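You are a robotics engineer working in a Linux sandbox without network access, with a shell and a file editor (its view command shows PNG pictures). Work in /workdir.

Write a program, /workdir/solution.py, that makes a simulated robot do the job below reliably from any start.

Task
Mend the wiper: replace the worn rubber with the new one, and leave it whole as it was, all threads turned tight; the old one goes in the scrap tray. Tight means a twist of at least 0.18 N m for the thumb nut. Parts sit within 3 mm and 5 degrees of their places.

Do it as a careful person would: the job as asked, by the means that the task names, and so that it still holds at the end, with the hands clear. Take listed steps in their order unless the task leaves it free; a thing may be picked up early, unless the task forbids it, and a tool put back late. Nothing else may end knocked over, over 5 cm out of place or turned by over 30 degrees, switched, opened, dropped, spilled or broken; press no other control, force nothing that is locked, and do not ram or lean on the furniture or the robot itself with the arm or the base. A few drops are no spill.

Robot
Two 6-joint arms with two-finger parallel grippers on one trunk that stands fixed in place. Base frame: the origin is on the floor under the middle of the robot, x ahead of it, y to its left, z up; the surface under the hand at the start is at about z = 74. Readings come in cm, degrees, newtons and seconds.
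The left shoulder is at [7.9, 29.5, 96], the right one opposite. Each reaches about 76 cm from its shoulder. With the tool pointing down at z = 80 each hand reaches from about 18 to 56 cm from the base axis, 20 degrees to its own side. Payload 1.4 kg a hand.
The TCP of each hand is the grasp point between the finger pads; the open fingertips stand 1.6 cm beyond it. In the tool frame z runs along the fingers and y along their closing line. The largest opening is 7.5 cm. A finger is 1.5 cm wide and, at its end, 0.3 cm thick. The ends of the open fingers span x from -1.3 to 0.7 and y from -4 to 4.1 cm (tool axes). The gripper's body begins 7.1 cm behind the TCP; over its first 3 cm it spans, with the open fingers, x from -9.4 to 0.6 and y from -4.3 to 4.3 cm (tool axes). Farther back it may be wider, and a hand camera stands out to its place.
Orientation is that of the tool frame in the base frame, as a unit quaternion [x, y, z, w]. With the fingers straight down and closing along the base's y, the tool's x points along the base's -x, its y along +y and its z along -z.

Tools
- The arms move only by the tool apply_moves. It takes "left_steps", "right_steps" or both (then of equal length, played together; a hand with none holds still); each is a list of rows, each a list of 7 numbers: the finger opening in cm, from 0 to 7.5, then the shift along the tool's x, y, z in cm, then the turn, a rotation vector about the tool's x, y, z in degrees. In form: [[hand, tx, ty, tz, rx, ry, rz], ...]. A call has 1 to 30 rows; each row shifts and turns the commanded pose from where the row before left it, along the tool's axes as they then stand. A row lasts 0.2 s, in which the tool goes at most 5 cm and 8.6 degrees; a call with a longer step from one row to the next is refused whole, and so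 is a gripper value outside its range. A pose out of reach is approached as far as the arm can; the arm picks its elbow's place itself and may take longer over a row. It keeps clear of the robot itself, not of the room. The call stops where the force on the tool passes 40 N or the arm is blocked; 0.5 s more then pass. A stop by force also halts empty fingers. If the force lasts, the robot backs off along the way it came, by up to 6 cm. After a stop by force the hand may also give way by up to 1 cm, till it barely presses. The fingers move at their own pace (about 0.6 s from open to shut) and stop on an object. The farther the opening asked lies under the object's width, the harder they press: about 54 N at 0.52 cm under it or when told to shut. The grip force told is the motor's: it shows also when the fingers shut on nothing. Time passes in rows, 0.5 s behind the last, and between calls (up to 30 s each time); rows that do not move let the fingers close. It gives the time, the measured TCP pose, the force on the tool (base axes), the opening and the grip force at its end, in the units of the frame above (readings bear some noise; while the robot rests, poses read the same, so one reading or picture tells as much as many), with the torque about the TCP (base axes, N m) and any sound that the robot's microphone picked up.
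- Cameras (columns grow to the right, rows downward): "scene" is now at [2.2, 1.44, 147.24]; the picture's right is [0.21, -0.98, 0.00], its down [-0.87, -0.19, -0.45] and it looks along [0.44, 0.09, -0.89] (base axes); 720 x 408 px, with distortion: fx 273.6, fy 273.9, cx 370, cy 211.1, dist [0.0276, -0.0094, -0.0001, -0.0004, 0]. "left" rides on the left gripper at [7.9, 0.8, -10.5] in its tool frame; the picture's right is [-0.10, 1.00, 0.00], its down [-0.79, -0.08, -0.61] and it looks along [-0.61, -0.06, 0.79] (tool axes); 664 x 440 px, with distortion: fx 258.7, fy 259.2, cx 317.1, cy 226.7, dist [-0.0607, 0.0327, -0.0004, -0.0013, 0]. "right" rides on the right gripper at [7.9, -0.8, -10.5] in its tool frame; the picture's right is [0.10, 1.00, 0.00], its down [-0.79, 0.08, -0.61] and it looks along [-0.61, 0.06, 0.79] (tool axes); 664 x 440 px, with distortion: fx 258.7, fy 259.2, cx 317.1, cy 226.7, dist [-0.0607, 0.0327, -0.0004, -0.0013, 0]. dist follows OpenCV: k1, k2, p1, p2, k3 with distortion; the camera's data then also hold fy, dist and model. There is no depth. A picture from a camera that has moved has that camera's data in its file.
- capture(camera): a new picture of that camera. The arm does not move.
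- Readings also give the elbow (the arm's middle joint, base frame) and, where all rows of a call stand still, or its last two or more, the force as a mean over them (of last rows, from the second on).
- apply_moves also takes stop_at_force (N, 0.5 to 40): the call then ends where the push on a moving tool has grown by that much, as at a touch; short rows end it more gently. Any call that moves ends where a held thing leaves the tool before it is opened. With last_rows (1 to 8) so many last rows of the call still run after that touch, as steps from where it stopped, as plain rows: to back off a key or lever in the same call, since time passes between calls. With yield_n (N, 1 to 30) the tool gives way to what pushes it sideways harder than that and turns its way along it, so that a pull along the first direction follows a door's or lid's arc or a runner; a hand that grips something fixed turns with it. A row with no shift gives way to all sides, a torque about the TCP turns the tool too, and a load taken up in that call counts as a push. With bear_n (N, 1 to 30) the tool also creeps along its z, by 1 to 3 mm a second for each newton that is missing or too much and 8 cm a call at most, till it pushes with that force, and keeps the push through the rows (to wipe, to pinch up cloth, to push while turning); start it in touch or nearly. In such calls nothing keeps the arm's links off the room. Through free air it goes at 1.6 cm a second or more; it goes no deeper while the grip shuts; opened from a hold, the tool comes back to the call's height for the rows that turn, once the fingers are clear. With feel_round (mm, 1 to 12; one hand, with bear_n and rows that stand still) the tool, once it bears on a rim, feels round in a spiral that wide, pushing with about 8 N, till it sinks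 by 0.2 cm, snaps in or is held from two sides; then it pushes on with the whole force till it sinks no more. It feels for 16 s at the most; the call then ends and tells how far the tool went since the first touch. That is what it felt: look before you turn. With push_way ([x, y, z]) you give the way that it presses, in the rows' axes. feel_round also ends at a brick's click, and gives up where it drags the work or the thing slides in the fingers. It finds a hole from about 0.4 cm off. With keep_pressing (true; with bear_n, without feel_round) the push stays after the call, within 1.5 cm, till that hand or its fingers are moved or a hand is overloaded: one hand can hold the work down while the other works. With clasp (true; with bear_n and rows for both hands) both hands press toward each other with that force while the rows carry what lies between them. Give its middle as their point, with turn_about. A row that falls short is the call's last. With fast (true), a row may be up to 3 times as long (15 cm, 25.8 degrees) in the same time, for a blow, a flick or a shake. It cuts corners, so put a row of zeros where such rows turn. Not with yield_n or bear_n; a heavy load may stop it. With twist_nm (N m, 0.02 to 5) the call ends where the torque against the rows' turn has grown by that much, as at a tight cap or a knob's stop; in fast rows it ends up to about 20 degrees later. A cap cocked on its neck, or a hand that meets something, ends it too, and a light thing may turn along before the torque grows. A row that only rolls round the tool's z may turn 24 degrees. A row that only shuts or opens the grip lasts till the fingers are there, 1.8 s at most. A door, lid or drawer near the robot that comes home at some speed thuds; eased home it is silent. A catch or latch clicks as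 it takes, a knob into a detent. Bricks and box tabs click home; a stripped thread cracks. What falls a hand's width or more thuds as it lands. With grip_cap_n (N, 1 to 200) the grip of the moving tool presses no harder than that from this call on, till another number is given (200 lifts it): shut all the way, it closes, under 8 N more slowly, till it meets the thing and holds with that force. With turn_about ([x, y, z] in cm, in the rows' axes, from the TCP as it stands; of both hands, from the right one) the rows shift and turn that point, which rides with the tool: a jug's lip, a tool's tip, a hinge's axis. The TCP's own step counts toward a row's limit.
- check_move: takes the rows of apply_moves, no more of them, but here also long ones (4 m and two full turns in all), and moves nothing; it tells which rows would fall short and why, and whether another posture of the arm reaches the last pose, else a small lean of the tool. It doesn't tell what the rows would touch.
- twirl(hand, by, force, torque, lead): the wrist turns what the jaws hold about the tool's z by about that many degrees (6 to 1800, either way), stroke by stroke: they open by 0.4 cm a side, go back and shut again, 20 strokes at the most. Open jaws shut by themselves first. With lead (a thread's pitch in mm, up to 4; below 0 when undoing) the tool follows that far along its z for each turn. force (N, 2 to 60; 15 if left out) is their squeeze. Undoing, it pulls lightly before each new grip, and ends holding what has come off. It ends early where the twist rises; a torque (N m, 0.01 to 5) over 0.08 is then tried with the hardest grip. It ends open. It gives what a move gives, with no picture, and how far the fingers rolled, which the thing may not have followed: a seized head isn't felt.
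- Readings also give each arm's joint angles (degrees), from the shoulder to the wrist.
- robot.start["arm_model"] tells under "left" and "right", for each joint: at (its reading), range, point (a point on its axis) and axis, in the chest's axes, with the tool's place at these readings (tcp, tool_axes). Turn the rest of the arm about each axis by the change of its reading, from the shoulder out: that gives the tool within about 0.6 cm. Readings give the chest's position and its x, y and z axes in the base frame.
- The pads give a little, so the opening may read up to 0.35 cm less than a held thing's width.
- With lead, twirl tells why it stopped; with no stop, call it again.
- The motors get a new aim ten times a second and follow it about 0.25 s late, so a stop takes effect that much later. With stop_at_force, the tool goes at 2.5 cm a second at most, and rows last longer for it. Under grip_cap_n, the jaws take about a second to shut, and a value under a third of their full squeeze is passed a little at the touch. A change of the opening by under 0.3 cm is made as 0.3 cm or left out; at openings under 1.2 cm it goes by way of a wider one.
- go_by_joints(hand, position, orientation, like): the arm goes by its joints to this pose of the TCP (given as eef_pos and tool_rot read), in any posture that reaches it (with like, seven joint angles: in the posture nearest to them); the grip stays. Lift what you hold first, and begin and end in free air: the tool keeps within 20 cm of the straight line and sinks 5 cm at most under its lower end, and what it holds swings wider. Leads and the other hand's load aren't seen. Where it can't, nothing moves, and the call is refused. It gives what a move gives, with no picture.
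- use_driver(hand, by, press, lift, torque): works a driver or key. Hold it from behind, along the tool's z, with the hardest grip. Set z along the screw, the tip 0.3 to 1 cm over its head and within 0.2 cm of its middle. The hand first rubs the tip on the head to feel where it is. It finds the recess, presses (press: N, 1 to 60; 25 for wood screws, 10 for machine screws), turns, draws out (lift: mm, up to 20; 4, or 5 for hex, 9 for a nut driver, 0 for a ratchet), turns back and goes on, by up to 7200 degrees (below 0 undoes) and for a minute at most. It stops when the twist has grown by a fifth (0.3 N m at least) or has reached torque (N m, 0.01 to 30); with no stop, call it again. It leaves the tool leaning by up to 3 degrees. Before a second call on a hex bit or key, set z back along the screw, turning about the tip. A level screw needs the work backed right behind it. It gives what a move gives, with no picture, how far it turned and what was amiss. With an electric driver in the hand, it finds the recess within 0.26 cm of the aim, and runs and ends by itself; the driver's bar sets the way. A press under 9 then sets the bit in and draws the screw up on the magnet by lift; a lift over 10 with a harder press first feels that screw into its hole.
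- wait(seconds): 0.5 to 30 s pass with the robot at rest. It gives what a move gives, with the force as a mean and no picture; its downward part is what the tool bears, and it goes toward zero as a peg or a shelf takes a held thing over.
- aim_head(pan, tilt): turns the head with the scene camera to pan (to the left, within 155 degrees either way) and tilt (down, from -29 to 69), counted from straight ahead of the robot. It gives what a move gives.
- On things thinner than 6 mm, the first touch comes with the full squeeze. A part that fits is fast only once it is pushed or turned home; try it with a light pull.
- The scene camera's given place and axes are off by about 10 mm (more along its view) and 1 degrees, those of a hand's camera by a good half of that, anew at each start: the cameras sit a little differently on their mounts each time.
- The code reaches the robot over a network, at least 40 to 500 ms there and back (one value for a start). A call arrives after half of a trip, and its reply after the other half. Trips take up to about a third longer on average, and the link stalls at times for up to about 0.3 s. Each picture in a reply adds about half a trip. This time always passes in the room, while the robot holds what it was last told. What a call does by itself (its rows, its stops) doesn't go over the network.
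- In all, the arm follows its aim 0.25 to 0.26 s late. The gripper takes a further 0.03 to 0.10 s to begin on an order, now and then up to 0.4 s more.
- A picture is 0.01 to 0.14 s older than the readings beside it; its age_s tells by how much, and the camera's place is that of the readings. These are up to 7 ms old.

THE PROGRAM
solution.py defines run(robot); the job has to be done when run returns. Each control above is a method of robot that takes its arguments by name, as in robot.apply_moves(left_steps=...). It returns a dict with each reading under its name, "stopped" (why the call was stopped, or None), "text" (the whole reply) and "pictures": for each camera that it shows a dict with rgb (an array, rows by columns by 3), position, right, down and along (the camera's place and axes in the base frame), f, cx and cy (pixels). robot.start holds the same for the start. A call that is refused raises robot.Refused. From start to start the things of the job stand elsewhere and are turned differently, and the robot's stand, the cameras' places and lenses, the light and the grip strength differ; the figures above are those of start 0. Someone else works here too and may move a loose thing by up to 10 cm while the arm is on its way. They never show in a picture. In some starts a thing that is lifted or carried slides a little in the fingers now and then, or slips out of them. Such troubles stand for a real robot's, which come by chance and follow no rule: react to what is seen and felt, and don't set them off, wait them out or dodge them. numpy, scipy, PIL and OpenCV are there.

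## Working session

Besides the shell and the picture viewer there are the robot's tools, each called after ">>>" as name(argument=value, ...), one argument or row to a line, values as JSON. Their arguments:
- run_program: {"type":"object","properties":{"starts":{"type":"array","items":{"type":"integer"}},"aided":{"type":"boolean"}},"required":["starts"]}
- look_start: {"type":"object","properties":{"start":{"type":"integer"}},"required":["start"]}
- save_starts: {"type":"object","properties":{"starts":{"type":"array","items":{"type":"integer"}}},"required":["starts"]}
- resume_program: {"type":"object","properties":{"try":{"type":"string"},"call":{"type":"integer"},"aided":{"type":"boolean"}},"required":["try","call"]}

Start 0 reads:
time_s: 0.0
left_eef_pos: [32.88, 22.25, 95.77]
left_tool_rot: [0.003, 1.0, 0.004, 0.003]
left_force: [-0.1, -0.4, -0.8]
left_moment: [0.0, 0.03, 0.0]
left_gripper_width: 7.5
left_finger_force: 0.1
left_joint angles: [14.2, 10.9, 0.0, 97.6, 71.2, 90.5, 13.9]
left_elbow: [12.79, 28.3, 121.9]
right_eef_pos: [32.03, -8.94, 95.8]
right_tool_rot: [-0.008, 1.0, -0.002, 0.001]
right_force: [0.1, 0.8, -0.7]
right_moment: [0.0, 0.02, 0.01]
right_gripper_width: 7.5
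right_finger_force: 0.1
right_joint angles: [34.9, 21.9, 0.0, 83.4, 74.8, 90.2, 34.0]
right_elbow: [15.72, -23.19, 120.51]
chest position: [0.01, 0.0, 96.0]
chest axes: [[1.0, 0.0, 0.0], [0.0, 1.0, 0.0], [0.0, 0.0, 1.0]]
head pan, tilt: [12.0, 63.3]
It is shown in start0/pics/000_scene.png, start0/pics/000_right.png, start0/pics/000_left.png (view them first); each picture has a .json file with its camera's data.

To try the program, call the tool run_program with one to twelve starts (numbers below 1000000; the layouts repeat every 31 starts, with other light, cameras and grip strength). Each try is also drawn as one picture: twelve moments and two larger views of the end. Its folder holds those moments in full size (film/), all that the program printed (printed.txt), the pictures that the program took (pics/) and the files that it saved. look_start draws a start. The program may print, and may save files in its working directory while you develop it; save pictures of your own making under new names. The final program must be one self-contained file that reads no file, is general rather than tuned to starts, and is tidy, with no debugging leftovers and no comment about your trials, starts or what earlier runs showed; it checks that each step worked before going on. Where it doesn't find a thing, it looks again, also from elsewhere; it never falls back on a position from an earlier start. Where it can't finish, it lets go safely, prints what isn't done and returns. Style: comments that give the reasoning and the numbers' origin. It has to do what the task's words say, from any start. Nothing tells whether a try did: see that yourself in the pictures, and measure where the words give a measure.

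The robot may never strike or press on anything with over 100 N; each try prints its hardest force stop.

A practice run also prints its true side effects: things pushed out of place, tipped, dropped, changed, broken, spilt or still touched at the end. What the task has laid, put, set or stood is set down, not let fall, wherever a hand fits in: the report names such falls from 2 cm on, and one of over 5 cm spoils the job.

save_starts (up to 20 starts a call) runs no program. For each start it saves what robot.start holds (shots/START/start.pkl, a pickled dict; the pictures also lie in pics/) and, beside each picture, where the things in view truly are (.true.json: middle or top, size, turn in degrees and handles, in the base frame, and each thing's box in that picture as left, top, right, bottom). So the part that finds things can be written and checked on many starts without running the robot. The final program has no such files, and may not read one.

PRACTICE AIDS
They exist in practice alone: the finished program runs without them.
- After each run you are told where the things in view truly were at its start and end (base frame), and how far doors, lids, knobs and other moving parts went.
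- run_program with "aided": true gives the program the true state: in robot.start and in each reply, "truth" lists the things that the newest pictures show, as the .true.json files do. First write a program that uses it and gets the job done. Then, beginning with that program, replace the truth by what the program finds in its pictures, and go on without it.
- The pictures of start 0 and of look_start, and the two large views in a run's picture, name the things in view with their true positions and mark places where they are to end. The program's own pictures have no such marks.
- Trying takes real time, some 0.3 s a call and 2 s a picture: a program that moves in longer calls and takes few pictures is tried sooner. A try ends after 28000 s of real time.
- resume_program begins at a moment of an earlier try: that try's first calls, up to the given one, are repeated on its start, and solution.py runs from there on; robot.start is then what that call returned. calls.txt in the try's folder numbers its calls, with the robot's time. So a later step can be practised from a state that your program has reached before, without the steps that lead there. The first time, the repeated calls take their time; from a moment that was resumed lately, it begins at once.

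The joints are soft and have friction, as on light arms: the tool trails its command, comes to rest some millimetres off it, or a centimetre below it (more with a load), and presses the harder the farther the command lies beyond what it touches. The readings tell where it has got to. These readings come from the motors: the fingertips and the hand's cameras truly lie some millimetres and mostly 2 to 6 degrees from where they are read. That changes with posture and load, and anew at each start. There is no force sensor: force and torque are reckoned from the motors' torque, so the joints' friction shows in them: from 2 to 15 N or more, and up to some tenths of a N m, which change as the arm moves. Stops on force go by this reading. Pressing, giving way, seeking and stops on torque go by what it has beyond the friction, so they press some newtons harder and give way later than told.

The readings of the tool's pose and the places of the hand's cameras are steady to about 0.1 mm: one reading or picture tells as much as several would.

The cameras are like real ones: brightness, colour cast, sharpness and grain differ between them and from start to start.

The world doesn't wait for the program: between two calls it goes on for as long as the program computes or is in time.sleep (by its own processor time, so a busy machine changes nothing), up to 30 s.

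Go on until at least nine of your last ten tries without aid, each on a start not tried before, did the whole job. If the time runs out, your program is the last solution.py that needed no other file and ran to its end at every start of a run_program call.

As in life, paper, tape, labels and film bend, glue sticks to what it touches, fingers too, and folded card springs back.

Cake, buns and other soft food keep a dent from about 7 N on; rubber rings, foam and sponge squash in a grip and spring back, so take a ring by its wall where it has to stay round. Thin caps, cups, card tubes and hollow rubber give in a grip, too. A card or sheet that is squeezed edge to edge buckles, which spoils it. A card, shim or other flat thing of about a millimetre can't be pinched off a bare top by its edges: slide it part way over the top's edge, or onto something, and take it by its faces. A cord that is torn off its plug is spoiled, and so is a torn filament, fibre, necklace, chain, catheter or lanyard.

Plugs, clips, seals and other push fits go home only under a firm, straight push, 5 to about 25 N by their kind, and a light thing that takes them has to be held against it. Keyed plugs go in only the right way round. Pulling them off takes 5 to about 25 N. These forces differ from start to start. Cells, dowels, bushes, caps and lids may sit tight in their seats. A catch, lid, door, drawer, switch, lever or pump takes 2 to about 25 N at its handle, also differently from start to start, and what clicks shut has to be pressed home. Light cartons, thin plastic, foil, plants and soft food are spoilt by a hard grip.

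```bash
cd /workdir; ls -laR . | head -50; cat start0/pics/*.json; nproc; free -g; python3 -V; python3 -c "import numpy, scipy, cv2, PIL; print(numpy.__version__, scipy.__version__, cv2.__version__, PIL.__version__)"; pip list 2>/dev/null
```

```text
.:
total 16
drwxr-xr-x  4 agent agent 4096 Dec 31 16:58 .
drwxr-xr-x 22 root  root  4096 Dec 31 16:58 ..
drwxr-xr-x  2 agent agent 4096 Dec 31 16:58 pics
drwxr-xr-x  3 agent agent 4096 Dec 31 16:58 start0

./pics:
total 8
drwxr-xr-x 2 agent agent 4096 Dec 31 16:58 .
drwxr-xr-x 4 agent agent 4096 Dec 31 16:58 ..

./start0:
total 12
drwxr-xr-x 3 agent agent 4096 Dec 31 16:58 .
drwxr-xr-x 4 agent agent 4096 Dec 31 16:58 ..
drwxr-xr-x 2 agent agent 4096 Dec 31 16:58 pics

./start0/pics:
total 1060
drwxr-xr-x 2 agent agent   4096 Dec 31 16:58 .
drwxr-xr-x 3 agent agent   4096 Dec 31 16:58 ..
-rw-r--r-- 1 agent agent    276 Jan  1  1970 000_left.json
-rw-r--r-- 1 agent agent 338705 Jan  1  1970 000_left.png
-rw-r--r-- 1 agent agent    276 Jan  1  1970 000_right.json
-rw-r--r-- 1 agent agent 361987 Jan  1  1970 000_right.png
-rw-r--r-- 1 agent agent    273 Jan  1  1970 000_scene.json
-rw-r--r-- 1 agent agent 359885 Jan  1  1970 000_scene.png
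{"position": [24.89, 23.0, 106.24], "right": [0.1014, 0.9948, 0.0078], "down": [0.7819, -0.0846, 0.6176], "along": [0.6151, -0.0565, -0.7864], "f": 258.7, "cx": 317.1, "cy": 226.7, "fy": 259.2, "dist": [-0.0607, 0.0327, -0.0004, -0.0013, 0], "model": "radial", "age_s": 0.043}{"position": [24.11, -9.77, 106.27], "right": [-0.1142, 0.9935, -0.0048], "down": [0.7833, 0.093, 0.6147], "along": [0.6111, 0.0663, -0.7887], "f": 258.7, "cx": 317.1, "cy": 226.7, "fy": 259.2, "dist": [-0.0607, 0.0327, -0.0004, -0.0013, 0], "model": "radial", "age_s": 0.031}{"position": [2.2, 1.44, 147.24], "right": [0.2082, -0.9781, 0.0], "down": [-0.8739, -0.1861, -0.4491], "along": [0.4392, 0.0935, -0.8935], "f": 273.6, "cx": 370.0, "cy": 211.1, "fy": 273.9, "dist": [0.0276, -0.0094, -0.0001, -0.0004, 0], "model": "radial", "age_s": 0.039}2
               total        used        free      shared  buff/cache   available
Mem:               3           0           3           0           0           3
Swap:              0           0           0
Python 3.13.15
2.3.5 1.16.1 4.12.0 12.3.0
```

View /workdir/start0/pics/000_scene.png

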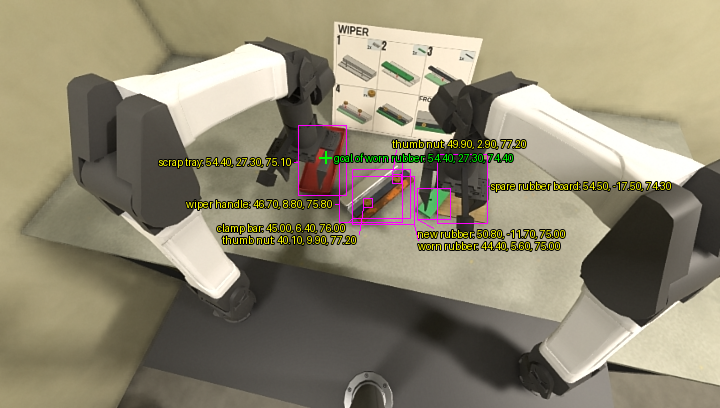

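View /workdir/start0/pics/000_right.png

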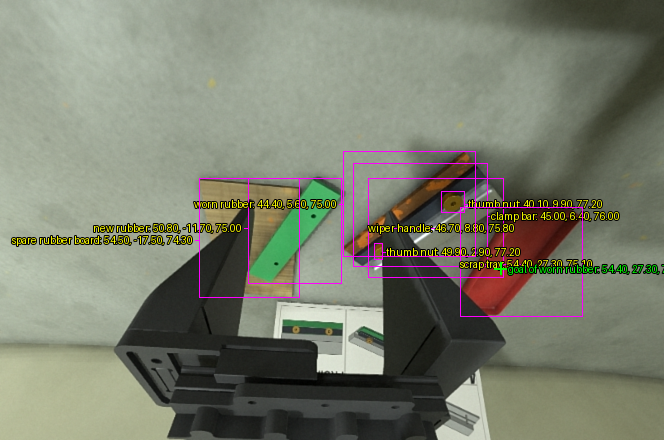

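View /workdir/start0/pics/000_left.png

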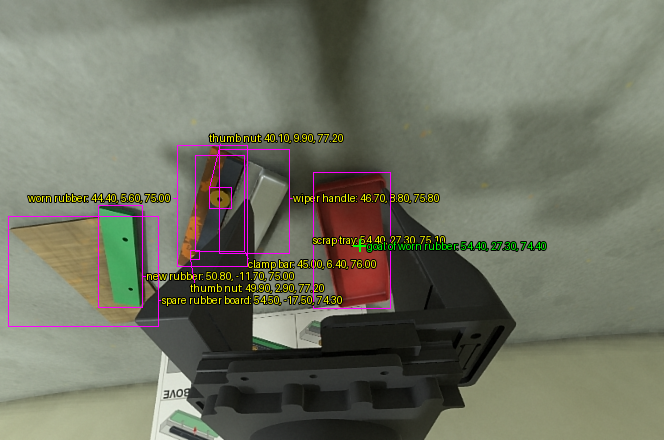

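>>> save_starts(
  starts=[0,1,2,3,4,5,6,7,8,9,10,11,12,13,14,15,16,17,18,19],
)

```text
shots/0: start.pkl, pics/000_scene.true.json, pics/000_right.true.json, pics/000_left.true.json
shots/1: start.pkl, pics/000_scene.true.json, pics/000_right.true.json, pics/000_left.true.json
shots/2: start.pkl, pics/000_scene.true.json, pics/000_right.true.json, pics/000_left.true.json
shots/3: start.pkl, pics/000_scene.true.json, pics/000_right.true.json, pics/000_left.true.json
shots/4: start.pkl, pics/000_scene.true.json, pics/000_right.true.json, pics/000_left.true.json
shots/5: start.pkl, pics/000_scene.true.json, pics/000_right.true.json, pics/000_left.true.json
shots/6: start.pkl, pics/000_scene.true.json, pics/000_right.true.json, pics/000_left.true.json
shots/7: start.pkl, pics/000_scene.true.json, pics/000_right.true.json, pics/000_left.true.json
shots/8: start.pkl, pics/000_scene.true.json, pics/000_right.true.json, pics/000_left.true.json
shots/9: start.pkl, pics/000_scene.true.json, pics/000_right.true.json, pics/000_left.true.json
shots/10: start.pkl, pics/000_scene.true.json, pics/000_right.true.json, pics/000_left.true.json
shots/11: start.pkl, pics/000_scene.true.json, pics/000_right.true.json, pics/000_left.true.json
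shots/12: start.pkl, pics/000_scene.true.json, pics/000_right.true.json, pics/000_left.true.json
shots/13: start.pkl, pics/000_scene.true.json, pics/000_right.true.json, pics/000_left.true.json
shots/14: start.pkl, pics/000_scene.true.json, pics/000_right.true.json, pics/000_left.true.json
shots/15: start.pkl, pics/000_scene.true.json, pics/000_right.true.json, pics/000_left.true.json
shots/16: start.pkl, pics/000_scene.true.json, pics/000_right.true.json, pics/000_left.true.json
shots/17: start.pkl, pics/000_scene.true.json, pics/000_right.true.json, pics/000_left.true.json
shots/18: start.pkl, pics/000_scene.true.json, pics/000_right.true.json, pics/000_left.true.json
shots/19: start.pkl, pics/000_scene.true.json, pics/000_right.true.json, pics/000_left.true.json
```

```bash
cd /workdir; ls -R shots | head -40; cat shots/0/pics/*.true.json
```

```text
shots:
0
1
10
11
12
13
14
15
16
17
18
19
2
3
4
5
6
7
8
9

shots/0:
pics
start.pkl

shots/0/pics:
000_left.json
000_left.png
000_left.true.json
000_right.json
000_right.png
000_right.true.json
000_scene.json
000_scene.png
000_scene.true.json

shots/1:
pics
start.pkl
{"time_s": 0.0, "things": [{"name": "wiper handle", "centre": [46.7, 8.8, 75.8], "size": [22.0, 9.2, 3.6], "yaw": -35.0, "tilt": 0, "foot_top_z": [74.0, 77.6], "box": [219, 149, 289, 253]}, {"name": "new rubber", "centre": [50.8, -11.7, 75.0], "size": [22.0, 4.5, 0.9], "yaw": -27.0, "tilt": 0, "foot_top_z": [74.6, 75.5], "box": [98, 205, 142, 307]}, {"name": "clamp bar", "centre": [45.0, 6.4, 76.0], "size": [22.0, 2.2, 1.0], "yaw": -35.0, "tilt": 0, "foot_top_z": [75.5, 76.5], "box": [195, 155, 244, 251]}, {"name": "thumb nut", "centre": [40.1, 9.9, 77.2], "size": [2.6, 2.6, 1.5], "yaw": -35.0, "tilt": 0, "foot_top_z": [76.5, 78.0], "box": [209, 187, 231, 208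]}, {"name": "thumb nut", "centre": [49.9, 2.9, 77.2], "size": [2.6, 2.6, 1.5], "yaw": -35.0, "tilt": 0, "foot_top_z": [76.5, 78.0], "box": [190, 250, 199, 259]}, {"name": "worn rubber", "centre": [44.4, 5.6, 75.0], "size": [22.0, 4.5, 0.9], "yaw": -35.0, "tilt": 0, "foot_top_z": [74.6, 75.5], "box": [177, 145, 247, 266]}, {"name": "scrap", "top": [54.4, 27.3, 74.4], "size": [9.4, 25.4], "yaw": -87.0}, {"name": "scrap tray", "centre": [54.4, 27.3, 75.1], "size": [10.0, 26.0, 2.2], "yaw": -87.0, "tilt": 0, "foot_top_z": [74.0, 76.2], "box": [313, 172, 390, 308]}, {"name": "spare rubber board", "centre": [54.5, -17.5, 74.3], "size": [14.0, 25.0, 0.6], "yaw": -90.0, "tilt": 0, "foot_top_z": [74.0, 74.6], "box": [8, 216, 158, 326]}]}{"time_s": 0.0, "things": [{"name": "wiper handle", "centre": [46.7, 8.8, 75.8], "size": [22.0, 9.2, 3.6], "yaw": -35.0, "tilt": 0, "foot_top_z": [74.0, 77.6], "box": [368, 178, 503, 277]}, {"name": "new rubber", "centre": [50.8, -11.7, 75.0], "size": [22.0, 4.5, 0.9], "yaw": -27.0, "tilt": 0, "foot_top_z": [74.6, 75.5], "box": [248, 178, 341, 283]}, {"name": "clamp bar", "centre": [45.0, 6.4, 76.0], "size": [22.0, 2.2, 1.0], "yaw": -35.0, "tilt": 0, "foot_top_z": [75.5, 76.5], "box": [353, 163, 487, 266]}, {"name": "thumb nut", "centre": [40.1, 9.9, 77.2], "size": [2.6, 2.6, 1.5], "yaw": -35.0, "tilt": 0, "foot_top_z": [76.5, 78.0], "box": [441, 191, 464, 212]}, {"name": "thumb nut", "centre": [49.9, 2.9, 77.2], "size": [2.6, 2.6, 1.5], "yaw": -35.0, "tilt": 0, "foot_top_z": [76.5, 78.0], "box": [374, 243, 382, 259]}, {"name": "worn rubber", "centre": [44.4, 5.6, 75.0], "size": [22.0, 4.5, 0.9], "yaw": -35.0, "tilt": 0, "foot_top_z": [74.6, 75.5], "box": [343, 151, 475, 256]}, {"name": "scrap", "top": [54.4, 27.3, 74.4], "size": [9.4, 25.4], "yaw":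 -87.0}, {"name": "scrap tray", "centre": [54.4, 27.3, 75.1], "size": [10.0, 26.0, 2.2], "yaw": -87.0, "tilt": 0, "foot_top_z": [74.0, 76.2], "box": [460, 207, 582, 316]}, {"name": "spare rubber board", "centre": [54.5, -17.5, 74.3], "size": [14.0, 25.0, 0.6], "yaw": -90.0, "tilt": 0, "foot_top_z": [74.0, 74.6], "box": [199, 178, 299, 297]}]}{"time_s": 0.0, "things": [{"name": "wiper handle", "centre": [46.7, 8.8, 75.8], "size": [22.0, 9.2, 3.6], "yaw": -35.0, "tilt": 0, "foot_top_z": [74.0, 77.6], "box": [339, 159, 402, 222]}, {"name": "new rubber", "centre": [50.8, -11.7, 75.0], "size": [22.0, 4.5, 0.9], "yaw": -27.0, "tilt": 0, "foot_top_z": [74.6, 75.5], "box": [417, 188, 450, 219]}, {"name": "clamp bar", "centre": [45.0, 6.4, 76.0], "size": [22.0, 2.2, 1.0], "yaw": -35.0, "tilt": 0, "foot_top_z": [75.5, 76.5], "box": [352, 169, 410, 218]}, {"name": "thumb nut", "centre": [40.1, 9.9, 77.2], "size": [2.6, 2.6, 1.5], "yaw": -35.0, "tilt": 0, "foot_top_z": [76.5, 78.0], "box": [363, 198, 372, 207]}, {"name": "thumb nut", "centre": [49.9, 2.9, 77.2], "size": [2.6, 2.6, 1.5], "yaw": -35.0, "tilt": 0, "foot_top_z": [76.5, 78.0], "box": [392, 174, 401, 183]}, {"name": "worn rubber", "centre": [44.4, 5.6, 75.0], "size": [22.0, 4.5, 0.9], "yaw": -35.0, "tilt": 0, "foot_top_z": [74.6, 75.5], "box": [352, 176, 414, 224]}, {"name": "scrap", "top": [54.4, 27.3, 74.4], "size": [9.4, 25.4], "yaw": -87.0}, {"name": "scrap tray", "centre": [54.4, 27.3, 75.1], "size": [10.0, 26.0, 2.2], "yaw": -87.0, "tilt": 0, "foot_top_z": [74.0, 76.2], "box": [298, 125, 346, 195]}, {"name": "spare rubber board", "centre": [54.5, -17.5, 74.3], "size": [14.0, 25.0, 0.6], "yaw": -90.0, "tilt": 0, "foot_top_z": [74.0, 74.6], "box": [437, 154, 487, 223]}]}
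```

>>> save_starts(
  starts=[20,21,22,23,24,25,26,27,28,29,30,31,32,33,34,35,36,37,38,39],
)

```text
shots/20: start.pkl, pics/000_scene.true.json, pics/000_right.true.json, pics/000_left.true.json
shots/21: start.pkl, pics/000_scene.true.json, pics/000_right.true.json, pics/000_left.true.json
shots/22: start.pkl, pics/000_scene.true.json, pics/000_right.true.json, pics/000_left.true.json
shots/23: start.pkl, pics/000_scene.true.json, pics/000_right.true.json, pics/000_left.true.json
shots/24: start.pkl, pics/000_scene.true.json, pics/000_right.true.json, pics/000_left.true.json
shots/25: start.pkl, pics/000_scene.true.json, pics/000_right.true.json, pics/000_left.true.json
shots/26: start.pkl, pics/000_scene.true.json, pics/000_right.true.json, pics/000_left.true.json
shots/27: start.pkl, pics/000_scene.true.json, pics/000_right.true.json, pics/000_left.true.json
shots/28: start.pkl, pics/000_scene.true.json, pics/000_right.true.json, pics/000_left.true.json
shots/29: start.pkl, pics/000_scene.true.json, pics/000_right.true.json, pics/000_left.true.json
shots/30: start.pkl, pics/000_scene.true.json, pics/000_right.true.json, pics/000_left.true.json
shots/31: start.pkl, pics/000_scene.true.json, pics/000_right.true.json, pics/000_left.true.json
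shots/32: start.pkl, pics/000_scene.true.json, pics/000_right.true.json, pics/000_left.true.json
shots/33: start.pkl, pics/000_scene.true.json, pics/000_right.true.json, pics/000_left.true.json
shots/34: start.pkl, pics/000_scene.true.json, pics/000_right.true.json, pics/000_left.true.json
shots/35: start.pkl, pics/000_scene.true.json, pics/000_right.true.json, pics/000_left.true.json
shots/36: start.pkl, pics/000_scene.true.json, pics/000_right.true.json, pics/000_left.true.json
shots/37: start.pkl, pics/000_scene.true.json, pics/000_right.true.json, pics/000_left.true.json
shots/38: start.pkl, pics/000_scene.true.json, pics/000_right.true.json, pics/000_left.true.json
shots/39: start.pkl, pics/000_scene.true.json, pics/000_right.true.json, pics/000_left.true.json
```

```bash
cd /workdir; cat > /tmp/l.py <<'E'
import json,pickle,glob
import numpy as np
for s in range(40):
    T={}
    for c in ['scene','left','right']:
        try: d=json.load(open(f'shots/{s}/pics/000_{c}.true.json'))
        except: continue
        for t in d['things']:
            k=(t['name'],tuple(t.get('centre',t.get('top'))))
            T[k]=t
    print('---',s)
    for k in sorted(T):
        t=T[k]
        if k[0]=='scrap': continue
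        print('   ',k,t['size'],t['yaw'])
d=pickle.load(open('shots/0/start.pkl','rb'))
for k,v in d.items():
    if k=='pictures':
        for c,p in v.items(): print(c,{a:(b if a!='rgb' else b.shape) for a,b in p.items()})
    else: print(k,repr(v))
E
python3 /tmp/l.py > /tmp/l.txt; head -100 /tmp/l.txt; tail -30 /tmp/l.txt
```

```text
--- 0
    ('clamp bar', (45.0, 6.4, 76.0)) [22.0, 2.2, 1.0] -35.0
    ('new rubber', (50.8, -11.7, 75.0)) [22.0, 4.5, 0.9] -27.0
    ('scrap tray', (54.4, 27.3, 75.1)) [10.0, 26.0, 2.2] -87.0
    ('spare rubber board', (54.5, -17.5, 74.3)) [14.0, 25.0, 0.6] -90.0
    ('thumb nut', (40.1, 9.9, 77.2)) [2.6, 2.6, 1.5] -35.0
    ('thumb nut', (49.9, 2.9, 77.2)) [2.6, 2.6, 1.5] -35.0
    ('wiper handle', (46.7, 8.8, 75.8)) [22.0, 9.2, 3.6] -35.0
    ('worn rubber', (44.4, 5.6, 75.0)) [22.0, 4.5, 0.9] -35.0
--- 1
    ('clamp bar', (45.3, 5.3, 76.0)) [22.0, 2.2, 1.0] -80.0
    ('new rubber', (50.3, -21.5, 75.0)) [22.0, 4.5, 0.9] -43.0
    ('scrap tray', (53.6, 27.9, 75.1)) [10.0, 26.0, 2.2] -95.0
    ('spare rubber board', (54.5, -25.0, 74.3)) [14.0, 25.0, 0.6] -89.0
    ('thumb nut', (44.3, 11.2, 77.2)) [2.6, 2.6, 1.5] -80.0
    ('thumb nut', (46.3, -0.7, 77.2)) [2.6, 2.6, 1.5] -80.0
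    ('wiper handle', (48.3, 5.8, 75.8)) [22.0, 9.2, 3.6] -80.0
    ('worn rubber', (44.4, 5.1, 75.0)) [22.0, 4.5, 0.9] -80.0
--- 2
    ('clamp bar', (45.1, 1.0, 76.0)) [22.0, 2.2, 1.0] -126.0
    ('new rubber', (50.8, -28.1, 75.0)) [22.0, 4.5, 0.9] -131.0
    ('scrap tray', (53.3, 23.3, 75.1)) [10.0, 26.0, 2.2] -78.0
    ('spare rubber board', (53.0, -24.0, 74.3)) [14.0, 25.0, 0.6] -92.0
    ('thumb nut', (41.6, -3.9, 77.2)) [2.6, 2.6, 1.5] -126.0
    ('thumb nut', (48.7, 5.9, 77.2)) [2.6, 2.6, 1.5] -126.0
    ('wiper handle', (47.6, -0.8, 75.8)) [22.0, 9.2, 3.6] -126.0
    ('worn rubber', (44.4, 1.5, 75.0)) [22.0, 4.5, 0.9] -126.0
--- 3
    ('clamp bar', (39.3, -11.1, 76.0)) [22.0, 2.2, 1.0] -52.0
    ('new rubber', (50.1, -38.6, 75.0)) [22.0, 4.5, 0.9] 51.0
    ('scrap tray', (51.4, 15.1, 75.1)) [10.0, 26.0, 2.2] -90.0
    ('spare rubber board', (52.3, -33.4, 74.3)) [14.0, 25.0, 0.6] -90.0
    ('thumb nut', (35.6, -6.4, 77.2)) [2.6, 2.6, 1.5] -52.0
    ('thumb nut', (43.0, -15.8, 77.2)) [2.6, 2.6, 1.5] -52.0
    ('wiper handle', (41.7, -9.3, 75.8)) [22.0, 9.2, 3.6] -52.0
    ('worn rubber', (38.6, -11.7, 75.0)) [22.0, 4.5, 0.9] -52.0
--- 4
    ('clamp bar', (40.2, -2.4, 76.0)) [22.0, 2.2, 1.0] -123.0
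    ('new rubber', (50.3, -29.3, 75.0)) [22.0, 4.5, 0.9] -85.0
    ('scrap tray', (51.8, 19.4, 75.1)) [10.0, 26.0, 2.2] -87.0
    ('spare rubber board', (54.5, -32.5, 74.3)) [14.0, 25.0, 0.6] -90.0
    ('thumb nut', (37.0, -7.5, 77.2)) [2.6, 2.6, 1.5] -123.0
    ('thumb nut', (43.5, 2.7, 77.2)) [2.6, 2.6, 1.5] -123.0
    ('wiper handle', (42.8, -4.0, 75.8)) [22.0, 9.2, 3.6] -123.0
    ('worn rubber', (39.4, -1.9, 75.0)) [22.0, 4.5, 0.9] -123.0
--- 5
    ('clamp bar', (35.2, -2.1, 76.0)) [22.0, 2.2, 1.0] -57.0
    ('new rubber', (51.2, -34.7, 75.0)) [22.0, 4.5, 0.9] 122.0
    ('scrap tray', (54.2, 21.6, 75.1)) [10.0, 26.0, 2.2] -103.0
    ('spare rubber board', (50.4, -30.8, 74.3)) [14.0, 25.0, 0.6] -88.0
    ('thumb nut', (31.9, 2.9, 77.2)) [2.6, 2.6, 1.5] -57.0
    ('thumb nut', (38.5, -7.1, 77.2)) [2.6, 2.6, 1.5] -57.0
    ('wiper handle', (37.7, -0.5, 75.8)) [22.0, 9.2, 3.6] -57.0
    ('worn rubber', (34.4, -2.6, 75.0)) [22.0, 4.5, 0.9] -57.0
--- 6
    ('clamp bar', (40.5, -10.5, 76.0)) [22.0, 2.2, 1.0] -111.0
    ('new rubber', (47.4, -31.6, 75.0)) [22.0, 4.5, 0.9] -6.0
    ('scrap tray', (58.7, 14.1, 75.1)) [10.0, 26.0, 2.2] -84.0
    ('spare rubber board', (57.8, -34.9, 74.3)) [14.0, 25.0, 0.6] -92.0
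    ('thumb nut', (38.3, -16.1, 77.2)) [2.6, 2.6, 1.5] -111.0
    ('thumb nut', (42.7, -5.0, 77.2)) [2.6, 2.6, 1.5] -111.0
    ('wiper handle', (43.3, -11.6, 75.8)) [22.0, 9.2, 3.6] -111.0
    ('worn rubber', (39.6, -10.2, 75.0)) [22.0, 4.5, 0.9] -111.0
--- 7
    ('clamp bar', (38.4, 2.2, 76.0)) [22.0, 2.2, 1.0] -116.0
    ('new rubber', (48.2, -29.7, 75.0)) [22.0, 4.5, 0.9] 23.0
    ('scrap tray', (51.3, 21.2, 75.1)) [10.0, 26.0, 2.2] -88.0
    ('spare rubber board', (53.3, -29.8, 74.3)) [14.0, 25.0, 0.6] -111.0
    ('thumb nut', (35.8, -3.2, 77.2)) [2.6, 2.6, 1.5] -116.0
    ('thumb nut', (41.0, 7.6, 77.2)) [2.6, 2.6, 1.5] -116.0
    ('wiper handle', (41.1, 0.9, 75.8)) [22.0, 9.2, 3.6] -116.0
    ('worn rubber', (37.5, 2.6, 75.0)) [22.0, 4.5, 0.9] -116.0
--- 8
    ('clamp bar', (39.1, 4.7, 76.0)) [22.0, 2.2, 1.0] -72.0
    ('new rubber', (55.9, -20.7, 75.0)) [22.0, 4.5, 0.9] -113.0
    ('scrap tray', (53.1, 31.1, 75.1)) [10.0, 26.0, 2.2] -84.0
    ('spare rubber board', (52.0, -22.1, 74.3)) [14.0, 25.0, 0.6] -85.0
    ('thumb nut', (37.3, 10.4, 77.2)) [2.6, 2.6, 1.5] -72.0
    ('thumb nut', (40.9, -1.0, 77.2)) [2.6, 2.6, 1.5] -72.0
    ('wiper handle', (42.0, 5.6, 75.8)) [22.0, 9.2, 3.6] -72.0
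    ('worn rubber', (38.2, 4.4, 75.0)) [22.0, 4.5, 0.9] -72.0
--- 9
    ('clamp bar', (38.4, -13.6, 76.0)) [22.0, 2.2, 1.0] -121.0
    ('new rubber', (51.0, -32.0, 75.0)) [22.0, 4.5, 0.9] 178.0
    ('scrap tray', (53.5, 13.0, 75.1)) [10.0, 26.0, 2.2] -81.0
    ('spare rubber board', (53.1, -38.0, 74.3)) [14.0, 25.0, 0.6] -91.0
    ('thumb nut', (35.3, -18.7, 77.2)) [2.6, 2.6, 1.5] -121.0
    ('thumb nut', (41.5, -8.5, 77.2)) [2.6, 2.6, 1.5] -121.0
    ('wiper handle', (41.0, -15.2, 75.8)) [22.0, 9.2, 3.6] -121.0
    ('worn rubber', (37.6, -13.1, 75.0)) [22.0, 4.5, 0.9] -121.0
--- 10
    ('clamp bar', (37.7, -1.1, 76.0)) [22.0, 2.2, 1.0] -90.0
    ('new rubber', (51.9, -28.2, 75.0)) [22.0, 4.5, 0.9] -125.0
    ('scrap tray', (53.3, 24.6, 75.1)) [10.0, 26.0, 2.2] -79.0
    ('spare rubber board', (52.0, -22.3, 74.3)) [14.0, 25.0, 0.6] -94.0
    ('thumb nut', (37.7, -7.1, 77.2)) [2.6, 2.6, 1.5] -90.0
    ('thumb nut', (37.7, 4.9, 77.2)) [2.6, 2.6, 1.5] -90.0
    ('wiper handle', (40.7, -1.1, 75.8)) [22.0, 9.2, 3.6] -90.0
    ('worn rubber', (36.7, -1.1, 75.0)) [22.0, 4.5, 0.9] -90.0
--- 11
    ('thumb nut', (37.3, 10.4, 77.2)) [2.6, 2.6, 1.5] -72.0
    ('thumb nut', (40.9, -1.0, 77.2)) [2.6, 2.6, 1.5] -72.0
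    ('wiper handle', (42.0, 5.6, 75.8)) [22.0, 9.2, 3.6] -72.0
    ('worn rubber', (38.2, 4.4, 75.0)) [22.0, 4.5, 0.9] -72.0
stopped None
text 'time_s: 0.0\nleft_eef_pos: [32.88, 22.25, 95.77]\nleft_tool_rot: [0.003, 1.0, 0.004, 0.003]\nleft_force: [-0.1, -0.4, -0.8]\nleft_moment: [0.0, 0.03, 0.0]\nleft_gripper_width: 7.5\nleft_finger_force: 0.1\nleft_joint angles: [14.2, 10.9, 0.0, 97.6, 71.2, 90.5, 13.9]\nleft_elbow: [12.79, 28.3, 121.9]\nright_eef_pos: [32.03, -8.94, 95.8]\nright_tool_rot: [-0.008, 1.0, -0.002, 0.001]\nright_force: [0.1, 0.8, -0.7]\nright_moment: [0.0, 0.02, 0.01]\nright_gripper_width: 7.5\nright_finger_force: 0.1\nright_joint angles: [34.9, 21.9, 0.0, 83.4, 74.8, 90.2, 34.0]\nright_elbow: [15.72, -23.19, 120.51]\nchest position: [0.01, 0.0, 96.0]\nchest axes: [[1.0, 0.0, 0.0], [0.0, 1.0, 0.0], [0.0, 0.0, 1.0]]\nhead pan, tilt: [12.0, 63.3]'
time_s 0.0
left_eef_pos [32.88, 22.25, 95.77]
left_tool_rot [0.003, 1.0, 0.004, 0.003]
left_force [-0.1, -0.4, -0.8]
left_moment [0.0, 0.03, 0.0]
left_gripper_width 7.5
left_finger_force 0.1
left_joint angles [14.2, 10.9, 0.0, 97.6, 71.2, 90.5, 13.9]
left_elbow [12.79, 28.3, 121.9]
right_eef_pos [32.03, -8.94, 95.8]
right_tool_rot [-0.008, 1.0, -0.002, 0.001]
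right_force [0.1, 0.8, -0.7]
right_moment [0.0, 0.02, 0.01]
right_gripper_width 7.5
right_finger_force 0.1
right_joint angles [34.9, 21.9, 0.0, 83.4, 74.8, 90.2, 34.0]
right_elbow [15.72, -23.19, 120.51]
chest position [0.01, 0.0, 96.0]
chest axes [[1.0, 0.0, 0.0], [0.0, 1.0, 0.0], [0.0, 0.0, 1.0]]
head pan, tilt [12.0, 63.3]
scene {'position': array([  2.2 ,   1.44, 147.24]), 'right': array([ 0.2082, -0.9781,  0.    ]), 'down': array([-0.8739, -0.1861, -0.4491]), 'along': array([ 0.4392,  0.0935, -0.8935]), 'f': 273.6, 'cx': 370.0, 'cy': 211.1, 'fy': 273.9, 'dist': array([ 0.0276, -0.0094, -0.0001, -0.0004,  0.    ]), 'model': 'radial', 'age_s': 0.039, 'rgb': (408, 720, 3)}
right {'position': array([ 24.11,  -9.77, 106.27]), 'right': array([-0.1142,  0.9935, -0.0048]), 'down': array([0.7833, 0.093 , 0.6147]), 'along': array([ 0.6111,  0.0663, -0.7887]), 'f': 258.7, 'cx': 317.1, 'cy': 226.7, 'fy': 259.2, 'dist': array([-0.0607,  0.0327, -0.0004, -0.0013,  0.    ]), 'model': 'radial', 'age_s': 0.031, 'rgb': (440, 664, 3)}
left {'position': array([ 24.89,  23.  , 106.24]), 'right': array([0.1014, 0.9948, 0.0078]), 'down': array([ 0.7819, -0.0846,  0.6176]), 'along': array([ 0.6151, -0.0565, -0.7864]), 'f': 258.7, 'cx': 317.1, 'cy': 226.7, 'fy': 259.2, 'dist': array([-0.0607,  0.0327, -0.0004, -0.0013,  0.    ]), 'model': 'radial', 'age_s': 0.043, 'rgb': (440, 664, 3)}
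arm_model {'left': {'at': [14.2, 10.91, 0.01, 97.63, 71.22, 90.54, 13.91], 'range': [[-148.0, 173.0], [-88.0, 118.0], [0.0, 0.0], [2.0, 175.0], [-88.0, 88.0], [2.0, 178.0], [-118.0, 118.0]], 'point': [[6.0, 30.0, -4.09], [7.94, 29.51, 0.0], [7.94, 29.51, 0.0], [12.78, 28.28, 25.92], [37.15, 22.12, 23.82], [41.01, 21.14, 16.44], [37.2, 22.14, 12.89]], 'axis': [[0.0, 0.0, -1.0], [0.2452, 0.9695, 0.0], [0.0, 0.0, 0.0], [0.2452, 0.9695, 0.0], [0.2452, 0.9695, 0.0], [0.9695, -0.2452, 0.0043], [-0.0065, -0.0081, 0.9999]], 'slides': [False, False, False, False, False, False, False], 'tcp': [32.89, 22.27, -0.23], 'tool_axes': [[-1.0, 0.005, -0.0064], [0.005, 1.0, 0.0081], [0.0065, 0.0081, -0.9999]]}, 'right': {'at': [34.87, 21.88, 0.0, 83.37, 74.75, 90.23, 33.96], 'range': [[-148.0, 173.0], [-88.0, 118.0], [0.0, 0.0], [2.0, 175.0], [-88.0, 88.0], [2.0, 178.0], [-118.0, 118.0]], 'point': [[6.0, -30.0, -4.09], [7.64, -28.85, 0.0], [7.64, -28.85, 0.0], [15.71, -23.23, 24.5], [36.4, -8.81, 23.84], [39.64, -6.56, 16.44], [36.41, -8.83, 12.91]], 'axis': [[0.0, 0.0, 1.0], [-0.5718, 0.8204, 0.0], [0.0, 0.0, 0.0], [-0.5718, 0.8204, 0.0], [-0.5718, 0.8204, 0.0], [-0.8204, -0.5718, 0.0001], [0.0022, -0.0033, -1.0]], 'slides': [False, False, False, False, False, False, False], 'tcp': [32.04, -8.94, -0.2], 'tool_axes': [[-0.9999, -0.0159, -0.0022], [-0.0159, 0.9999, -0.0033], [0.0022, -0.0033, -1.0]]}}
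```

```bash
cd /workdir; cat > /tmp/l.py <<'E'
import json,pickle,glob
import numpy as np
for s in range(40):
    T={}
    for c in ['scene','left','right']:
        try: d=json.load(open(f'shots/{s}/pics/000_{c}.true.json'))
        except: continue
        for t in d['things']:
            T[t['name']]=t
    d=pickle.load(open(f'shots/{s}/start.pkl','rb'))
    f=lambda n: '%s %5.1f %5.1f %4.1f %5.0f'%(n[:5],*T[n]['centre'],T[n]['yaw']) if n in T else n+' none'
    print(s,'|',f('clamp bar'),'|',f('new rubber'),'|',f('spare rubber board'),'|',f('scrap tray'),'|',d['left_eef_pos'],d['right_eef_pos'],d['head pan, tilt'], set(T)-{'clamp bar','new rubber','spare rubber board','scrap tray','scrap','thumb nut','wiper handle','worn rubber'})
from PIL import Image
for c,(a,b) in {'scene':(720,408)}.items():
    im=Image.new('RGB',(a*3,b*4))
    for i in range(12):
        im.paste(Image.open(f'shots/{i+1}/pics/000_{c}.png'),((i%3)*a,(i//3)*b))
    im.save('/tmp/m.png')
E
python3 /tmp/l.py
```

```text
0 | clamp  45.0   6.4 76.0   -35 | new r  50.8 -11.7 75.0   -27 | spare  54.5 -17.5 74.3   -90 | scrap  54.4  27.3 75.1   -87 | [32.88, 22.25, 95.77] [32.03, -8.94, 95.8] [12.0, 63.3] set()
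1 | clamp  45.3   5.3 76.0   -80 | new r  50.3 -21.5 75.0   -43 | spare  54.5 -25.0 74.3   -89 | scrap  53.6  27.9 75.1   -95 | [30.31, 14.16, 95.75] [27.46, -43.71, 95.44] [-0.3, 52.6] set()
2 | clamp  45.1   1.0 76.0  -126 | new r  50.8 -28.1 75.0  -131 | spare  53.0 -24.0 74.3   -92 | scrap  53.3  23.3 75.1   -78 | [30.04, 15.1, 97.93] [34.93, -18.23, 95.86] [-4.7, 59.1] set()
3 | clamp  39.3 -11.1 76.0   -52 | new r  50.1 -38.6 75.0    51 | spare  52.3 -33.4 74.3   -90 | scrap  51.4  15.1 75.1   -90 | [27.26, 2.28, 99.28] [29.37, -26.47, 99.91] [-18.6, 59.9] set()
4 | clamp  40.2  -2.4 76.0  -123 | new r  50.3 -29.3 75.0   -85 | spare  54.5 -32.5 74.3   -90 | scrap  51.8  19.4 75.1   -87 | [30.64, 13.26, 95.83] [28.83, -16.46, 101.37] [-0.6, 60.9] set()
5 | clamp  35.2  -2.1 76.0   -57 | new r  51.2 -34.7 75.0   122 | spare  50.4 -30.8 74.3   -88 | scrap  54.2  21.6 75.1  -103 | [30.56, 13.76, 95.92] [35.22, -17.48, 95.84] [-2.3, 61.9] set()
6 | clamp  40.5 -10.5 76.0  -111 | new r  47.4 -31.6 75.0    -6 | spare  57.8 -34.9 74.3   -92 | scrap  58.7  14.1 75.1   -84 | [26.45, 5.13, 100.12] [30.75, -24.61, 95.79] [-6.7, 59.6] set()
7 | clamp  38.4   2.2 76.0  -116 | new r  48.2 -29.7 75.0    23 | spare  53.3 -29.8 74.3  -111 | scrap  51.3  21.2 75.1   -88 | [31.75, 10.3, 95.85] [25.16, -9.82, 101.69] [-0.8, 63.1] set()
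8 | clamp  39.1   4.7 76.0   -72 | new r  55.9 -20.7 75.0  -113 | spare  52.0 -22.1 74.3   -85 | scrap  53.1  31.1 75.1   -84 | [28.88, 16.94, 99.76] [32.24, -7.94, 95.82] [14.4, 55.9] set()
9 | clamp  38.4 -13.6 76.0  -121 | new r  51.0 -32.0 75.0   178 | spare  53.1 -38.0 74.3   -91 | scrap  53.5  13.0 75.1   -81 | [27.09, 3.29, 96.01] [29.51, -26.19, 101.16] [-7.3, 59.3] set()
10 | clamp  37.7  -1.1 76.0   -90 | new r  51.9 -28.2 75.0  -125 | spare  52.0 -22.3 74.3   -94 | scrap  53.3  24.6 75.1   -79 | [30.99, 12.61, 95.83] [30.7, -13.02, 95.76] [1.9, 56.4] set()
11 | clamp  45.7   1.2 76.0   -65 | new r  61.4 -28.2 75.0   -32 | spare  58.2 -27.7 74.3   -72 | scrap  56.1  27.5 75.1   -81 | [35.04, 18.13, 95.86] [31.39, -10.39, 95.79] [-1.0, 58.7] set()
12 | clamp  46.4  -5.1 76.0   -70 | new r  55.7 -26.3 75.0  -177 | spare  57.7 -26.7 74.3   -92 | scrap  56.2  23.5 75.1  -115 | [32.06, 9.93, 95.81] [33.98, -19.87, 95.79] [20.6, 51.0] set()
13 | clamp  50.6  -7.1 76.0   -59 | new r  55.9 -23.7 75.0  -177 | spare  54.5 -27.5 74.3   -90 | scrap  52.9  24.5 75.1  -109 | [31.17, 11.35, 95.84] [29.17, -16.23, 101.87] [14.0, 45.5] set()
14 | clamp  46.2  12.3 76.0  -108 | new r  64.1 -14.4 75.0  -117 | spare  56.2 -19.8 74.3   -98 | scrap  56.1  31.0 75.1   -92 | [30.26, 25.21, 95.7] [26.79, -7.22, 99.95] [3.3, 56.4] set()
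15 | clamp  40.9  -9.4 76.0   -46 | new r  53.9 -39.3 75.0   133 | spare  51.2 -34.3 74.3   -78 | scrap  54.0  14.8 75.1   -88 | [26.71, 4.22, 95.91] [35.66, -24.48, 95.83] [-18.5, 59.8] set()
16 | clamp  36.4  -7.3 76.0   -85 | new r  60.0 -29.5 75.0    74 | spare  54.0 -33.2 74.3   -90 | scrap  53.7  14.9 75.1   -86 | [27.11, 4.04, 95.94] [29.59, -15.47, 99.81] [-13.4, 58.7] set()
17 | clamp  37.3  -3.5 76.0   -85 | new r  51.1 -27.5 75.0    -1 | spare  50.9 -25.9 74.3   -91 | scrap  53.9  19.9 75.1   -96 | [25.29, 10.05, 101.75] [29.64, -15.11, 102.1] [-4.6, 59.0] set()
18 | clamp  46.0   6.1 76.0  -154 | new r  57.8 -22.2 75.0   -28 | spare  61.7 -29.0 74.3   -84 | scrap  62.6  24.4 75.1   -96 | [35.45, 17.06, 95.84] [30.27, -13.63, 95.78] [-3.8, 59.0] set()
19 | clamp  40.1  -0.1 76.0  -123 | new r  46.1 -21.2 75.0     7 | spare  53.1 -24.9 74.3   -95 | scrap  51.8  25.0 75.1  -110 | [34.81, 19.19, 95.94] [29.17, -16.04, 102.14] [0.0, 60.1] set()
20 | clamp  38.4  -2.0 76.0  -102 | new r  51.4 -33.2 75.0   -86 | spare  54.4 -28.7 74.3   -90 | scrap  54.0  25.4 75.1  -100 | [31.17, 12.89, 95.75] [29.27, -16.12, 102.2] [-6.3, 60.9] set()
21 | clamp  54.6   7.4 76.0  -119 | new r  45.3 -18.5 75.0    -7 | spare  54.1 -21.3 74.3   -86 | scrap  52.9  32.3 75.1   -93 | [29.23, 16.41, 100.53] [26.78, -7.61, 101.98] [0.5, 57.4] set()
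22 | clamp  43.0  -1.1 76.0  -130 | new r  51.8 -27.0 75.0  -171 | spare  53.0 -24.9 74.3   -83 | scrap  51.7  24.9 75.1   -97 | [31.75, 9.63, 95.94] [30.94, -11.83, 100.0] [-8.1, 59.1] set()
23 | clamp  44.7  -2.2 76.0   -38 | new r  56.9 -23.8 75.0     1 | spare  58.3 -24.4 74.3   -74 | scrap  58.6  24.4 75.1   -72 | [30.97, 12.37, 98.48] [30.87, -12.65, 95.8] [6.4, 58.6] set()
24 | clamp  49.1  10.4 76.0   -80 | new r  50.8 -17.9 75.0  -102 | spare  53.8 -18.6 74.3   -91 | scrap  52.0  34.7 75.1  -100 | [31.62, 24.0, 98.11] [28.7, -41.88, 95.49] [5.1, 57.1] set()
25 | clamp  47.7  -7.6 76.0  -124 | new r  53.0 -34.7 75.0    60 | spare rubber board none | scrap  63.5  15.1 75.1   -79 | [26.66, 4.36, 95.88] [28.2, -17.88, 100.66] [-6.2, 58.6] set()
26 | clamp  46.6  -0.7 76.0   -50 | new r  52.4 -27.2 75.0   -64 | spare  52.5 -23.8 74.3   -80 | scrap  53.0  25.2 75.1   -83 | [31.04, 12.03, 99.15] [30.32, -13.73, 95.82] [4.1, 58.8] set()
27 | clamp  49.3   5.2 76.0   -67 | new r  48.9 -16.9 75.0    30 | spare  58.0 -22.9 74.3   -93 | scrap  57.0  25.6 75.1   -90 | [27.86, 18.47, 101.15] [31.36, -10.87, 95.78] [-7.2, 57.7] set()
28 | clamp  34.6  -2.7 76.0   -88 | new r  50.5 -27.7 75.0  -135 | spare  51.0 -31.0 74.3  -118 | scrap  52.9  19.1 75.1   -98 | [25.39, 9.84, 101.48] [30.58, -12.77, 99.75] [-9.9, 60.1] set()
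29 | clamp  49.9  11.4 76.0  -114 | new r  60.9 -21.1 75.0   -47 | spare  64.4 -20.0 74.3   -90 | scrap  64.4  32.4 75.1   -86 | [31.49, 23.95, 99.68] [31.35, -10.37, 95.9] [2.7, 54.2] set()
30 | clamp  51.3  13.3 76.0  -132 | new r  54.5 -14.7 75.0   -56 | spare  51.8 -15.5 74.3  -100 | scrap  54.1  35.1 75.1   -84 | [33.31, 21.53, 98.58] [26.6, -5.47, 100.04] [8.7, 57.2] set()
31 | clamp  45.0   6.4 76.0   -35 | new r  50.8 -11.7 75.0   -27 | spare  54.5 -17.5 74.3   -90 | scrap  54.4  27.3 75.1   -87 | [33.92, 20.62, 95.79] [31.55, -9.86, 95.86] [17.0, 60.2] set()
32 | clamp  45.3   5.3 76.0   -80 | new r  50.3 -21.5 75.0   -43 | spare  54.5 -25.0 74.3   -89 | scrap  53.6  27.9 75.1   -95 | [32.6, 22.78, 95.76] [26.27, -6.48, 99.0] [-7.7, 58.6] set()
33 | clamp  45.1   1.0 76.0  -126 | new r  50.8 -28.1 75.0  -131 | spare  53.0 -24.0 74.3   -92 | scrap  53.3  23.3 75.1   -78 | [31.61, 10.23, 95.92] [30.71, -12.55, 95.87] [-23.0, 49.7] set()
34 | clamp  39.3 -11.1 76.0   -52 | new r  50.1 -38.6 75.0    51 | spare  52.3 -33.4 74.3   -90 | scrap  51.4  15.1 75.1   -90 | [26.42, 6.06, 96.12] [36.62, -30.29, 95.77] [-3.4, 60.2] set()
35 | clamp  40.2  -2.4 76.0  -123 | new r  50.3 -29.3 75.0   -85 | spare  54.5 -32.5 74.3   -90 | scrap  51.8  19.4 75.1   -87 | [25.64, 9.26, 100.55] [28.15, -17.73, 100.92] [2.2, 59.4] set()
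36 | clamp  35.2  -2.1 76.0   -57 | new r  51.3 -34.6 75.0   122 | spare  50.4 -30.8 74.3   -88 | scrap  54.2  21.6 75.1  -103 | [30.35, 14.24, 102.19] [29.75, -14.66, 102.03] [-9.7, 62.0] set()
37 | clamp  40.5 -10.5 76.0  -111 | new r  47.4 -31.6 75.0    -6 | spare  57.8 -34.9 74.3   -92 | scrap  58.7  14.1 75.1   -84 | [26.43, 5.62, 98.72] [32.49, -22.21, 95.8] [-1.0, 59.1] set()
38 | clamp  38.4   2.2 76.0  -116 | new r  48.2 -29.7 75.0    23 | spare  53.3 -29.9 74.3  -111 | scrap  51.3  21.2 75.1   -88 | [35.54, 17.4, 95.78] [31.32, -10.72, 98.73] [-14.8, 61.7] set()
39 | clamp  39.1   4.7 76.0   -72 | new r  55.9 -20.7 75.0  -112 | spare  52.0 -22.1 74.3   -85 | scrap  53.1  31.1 75.1   -84 | [32.48, 22.54, 101.15] [25.46, -9.16, 99.7] [8.6, 59.9] set()
```

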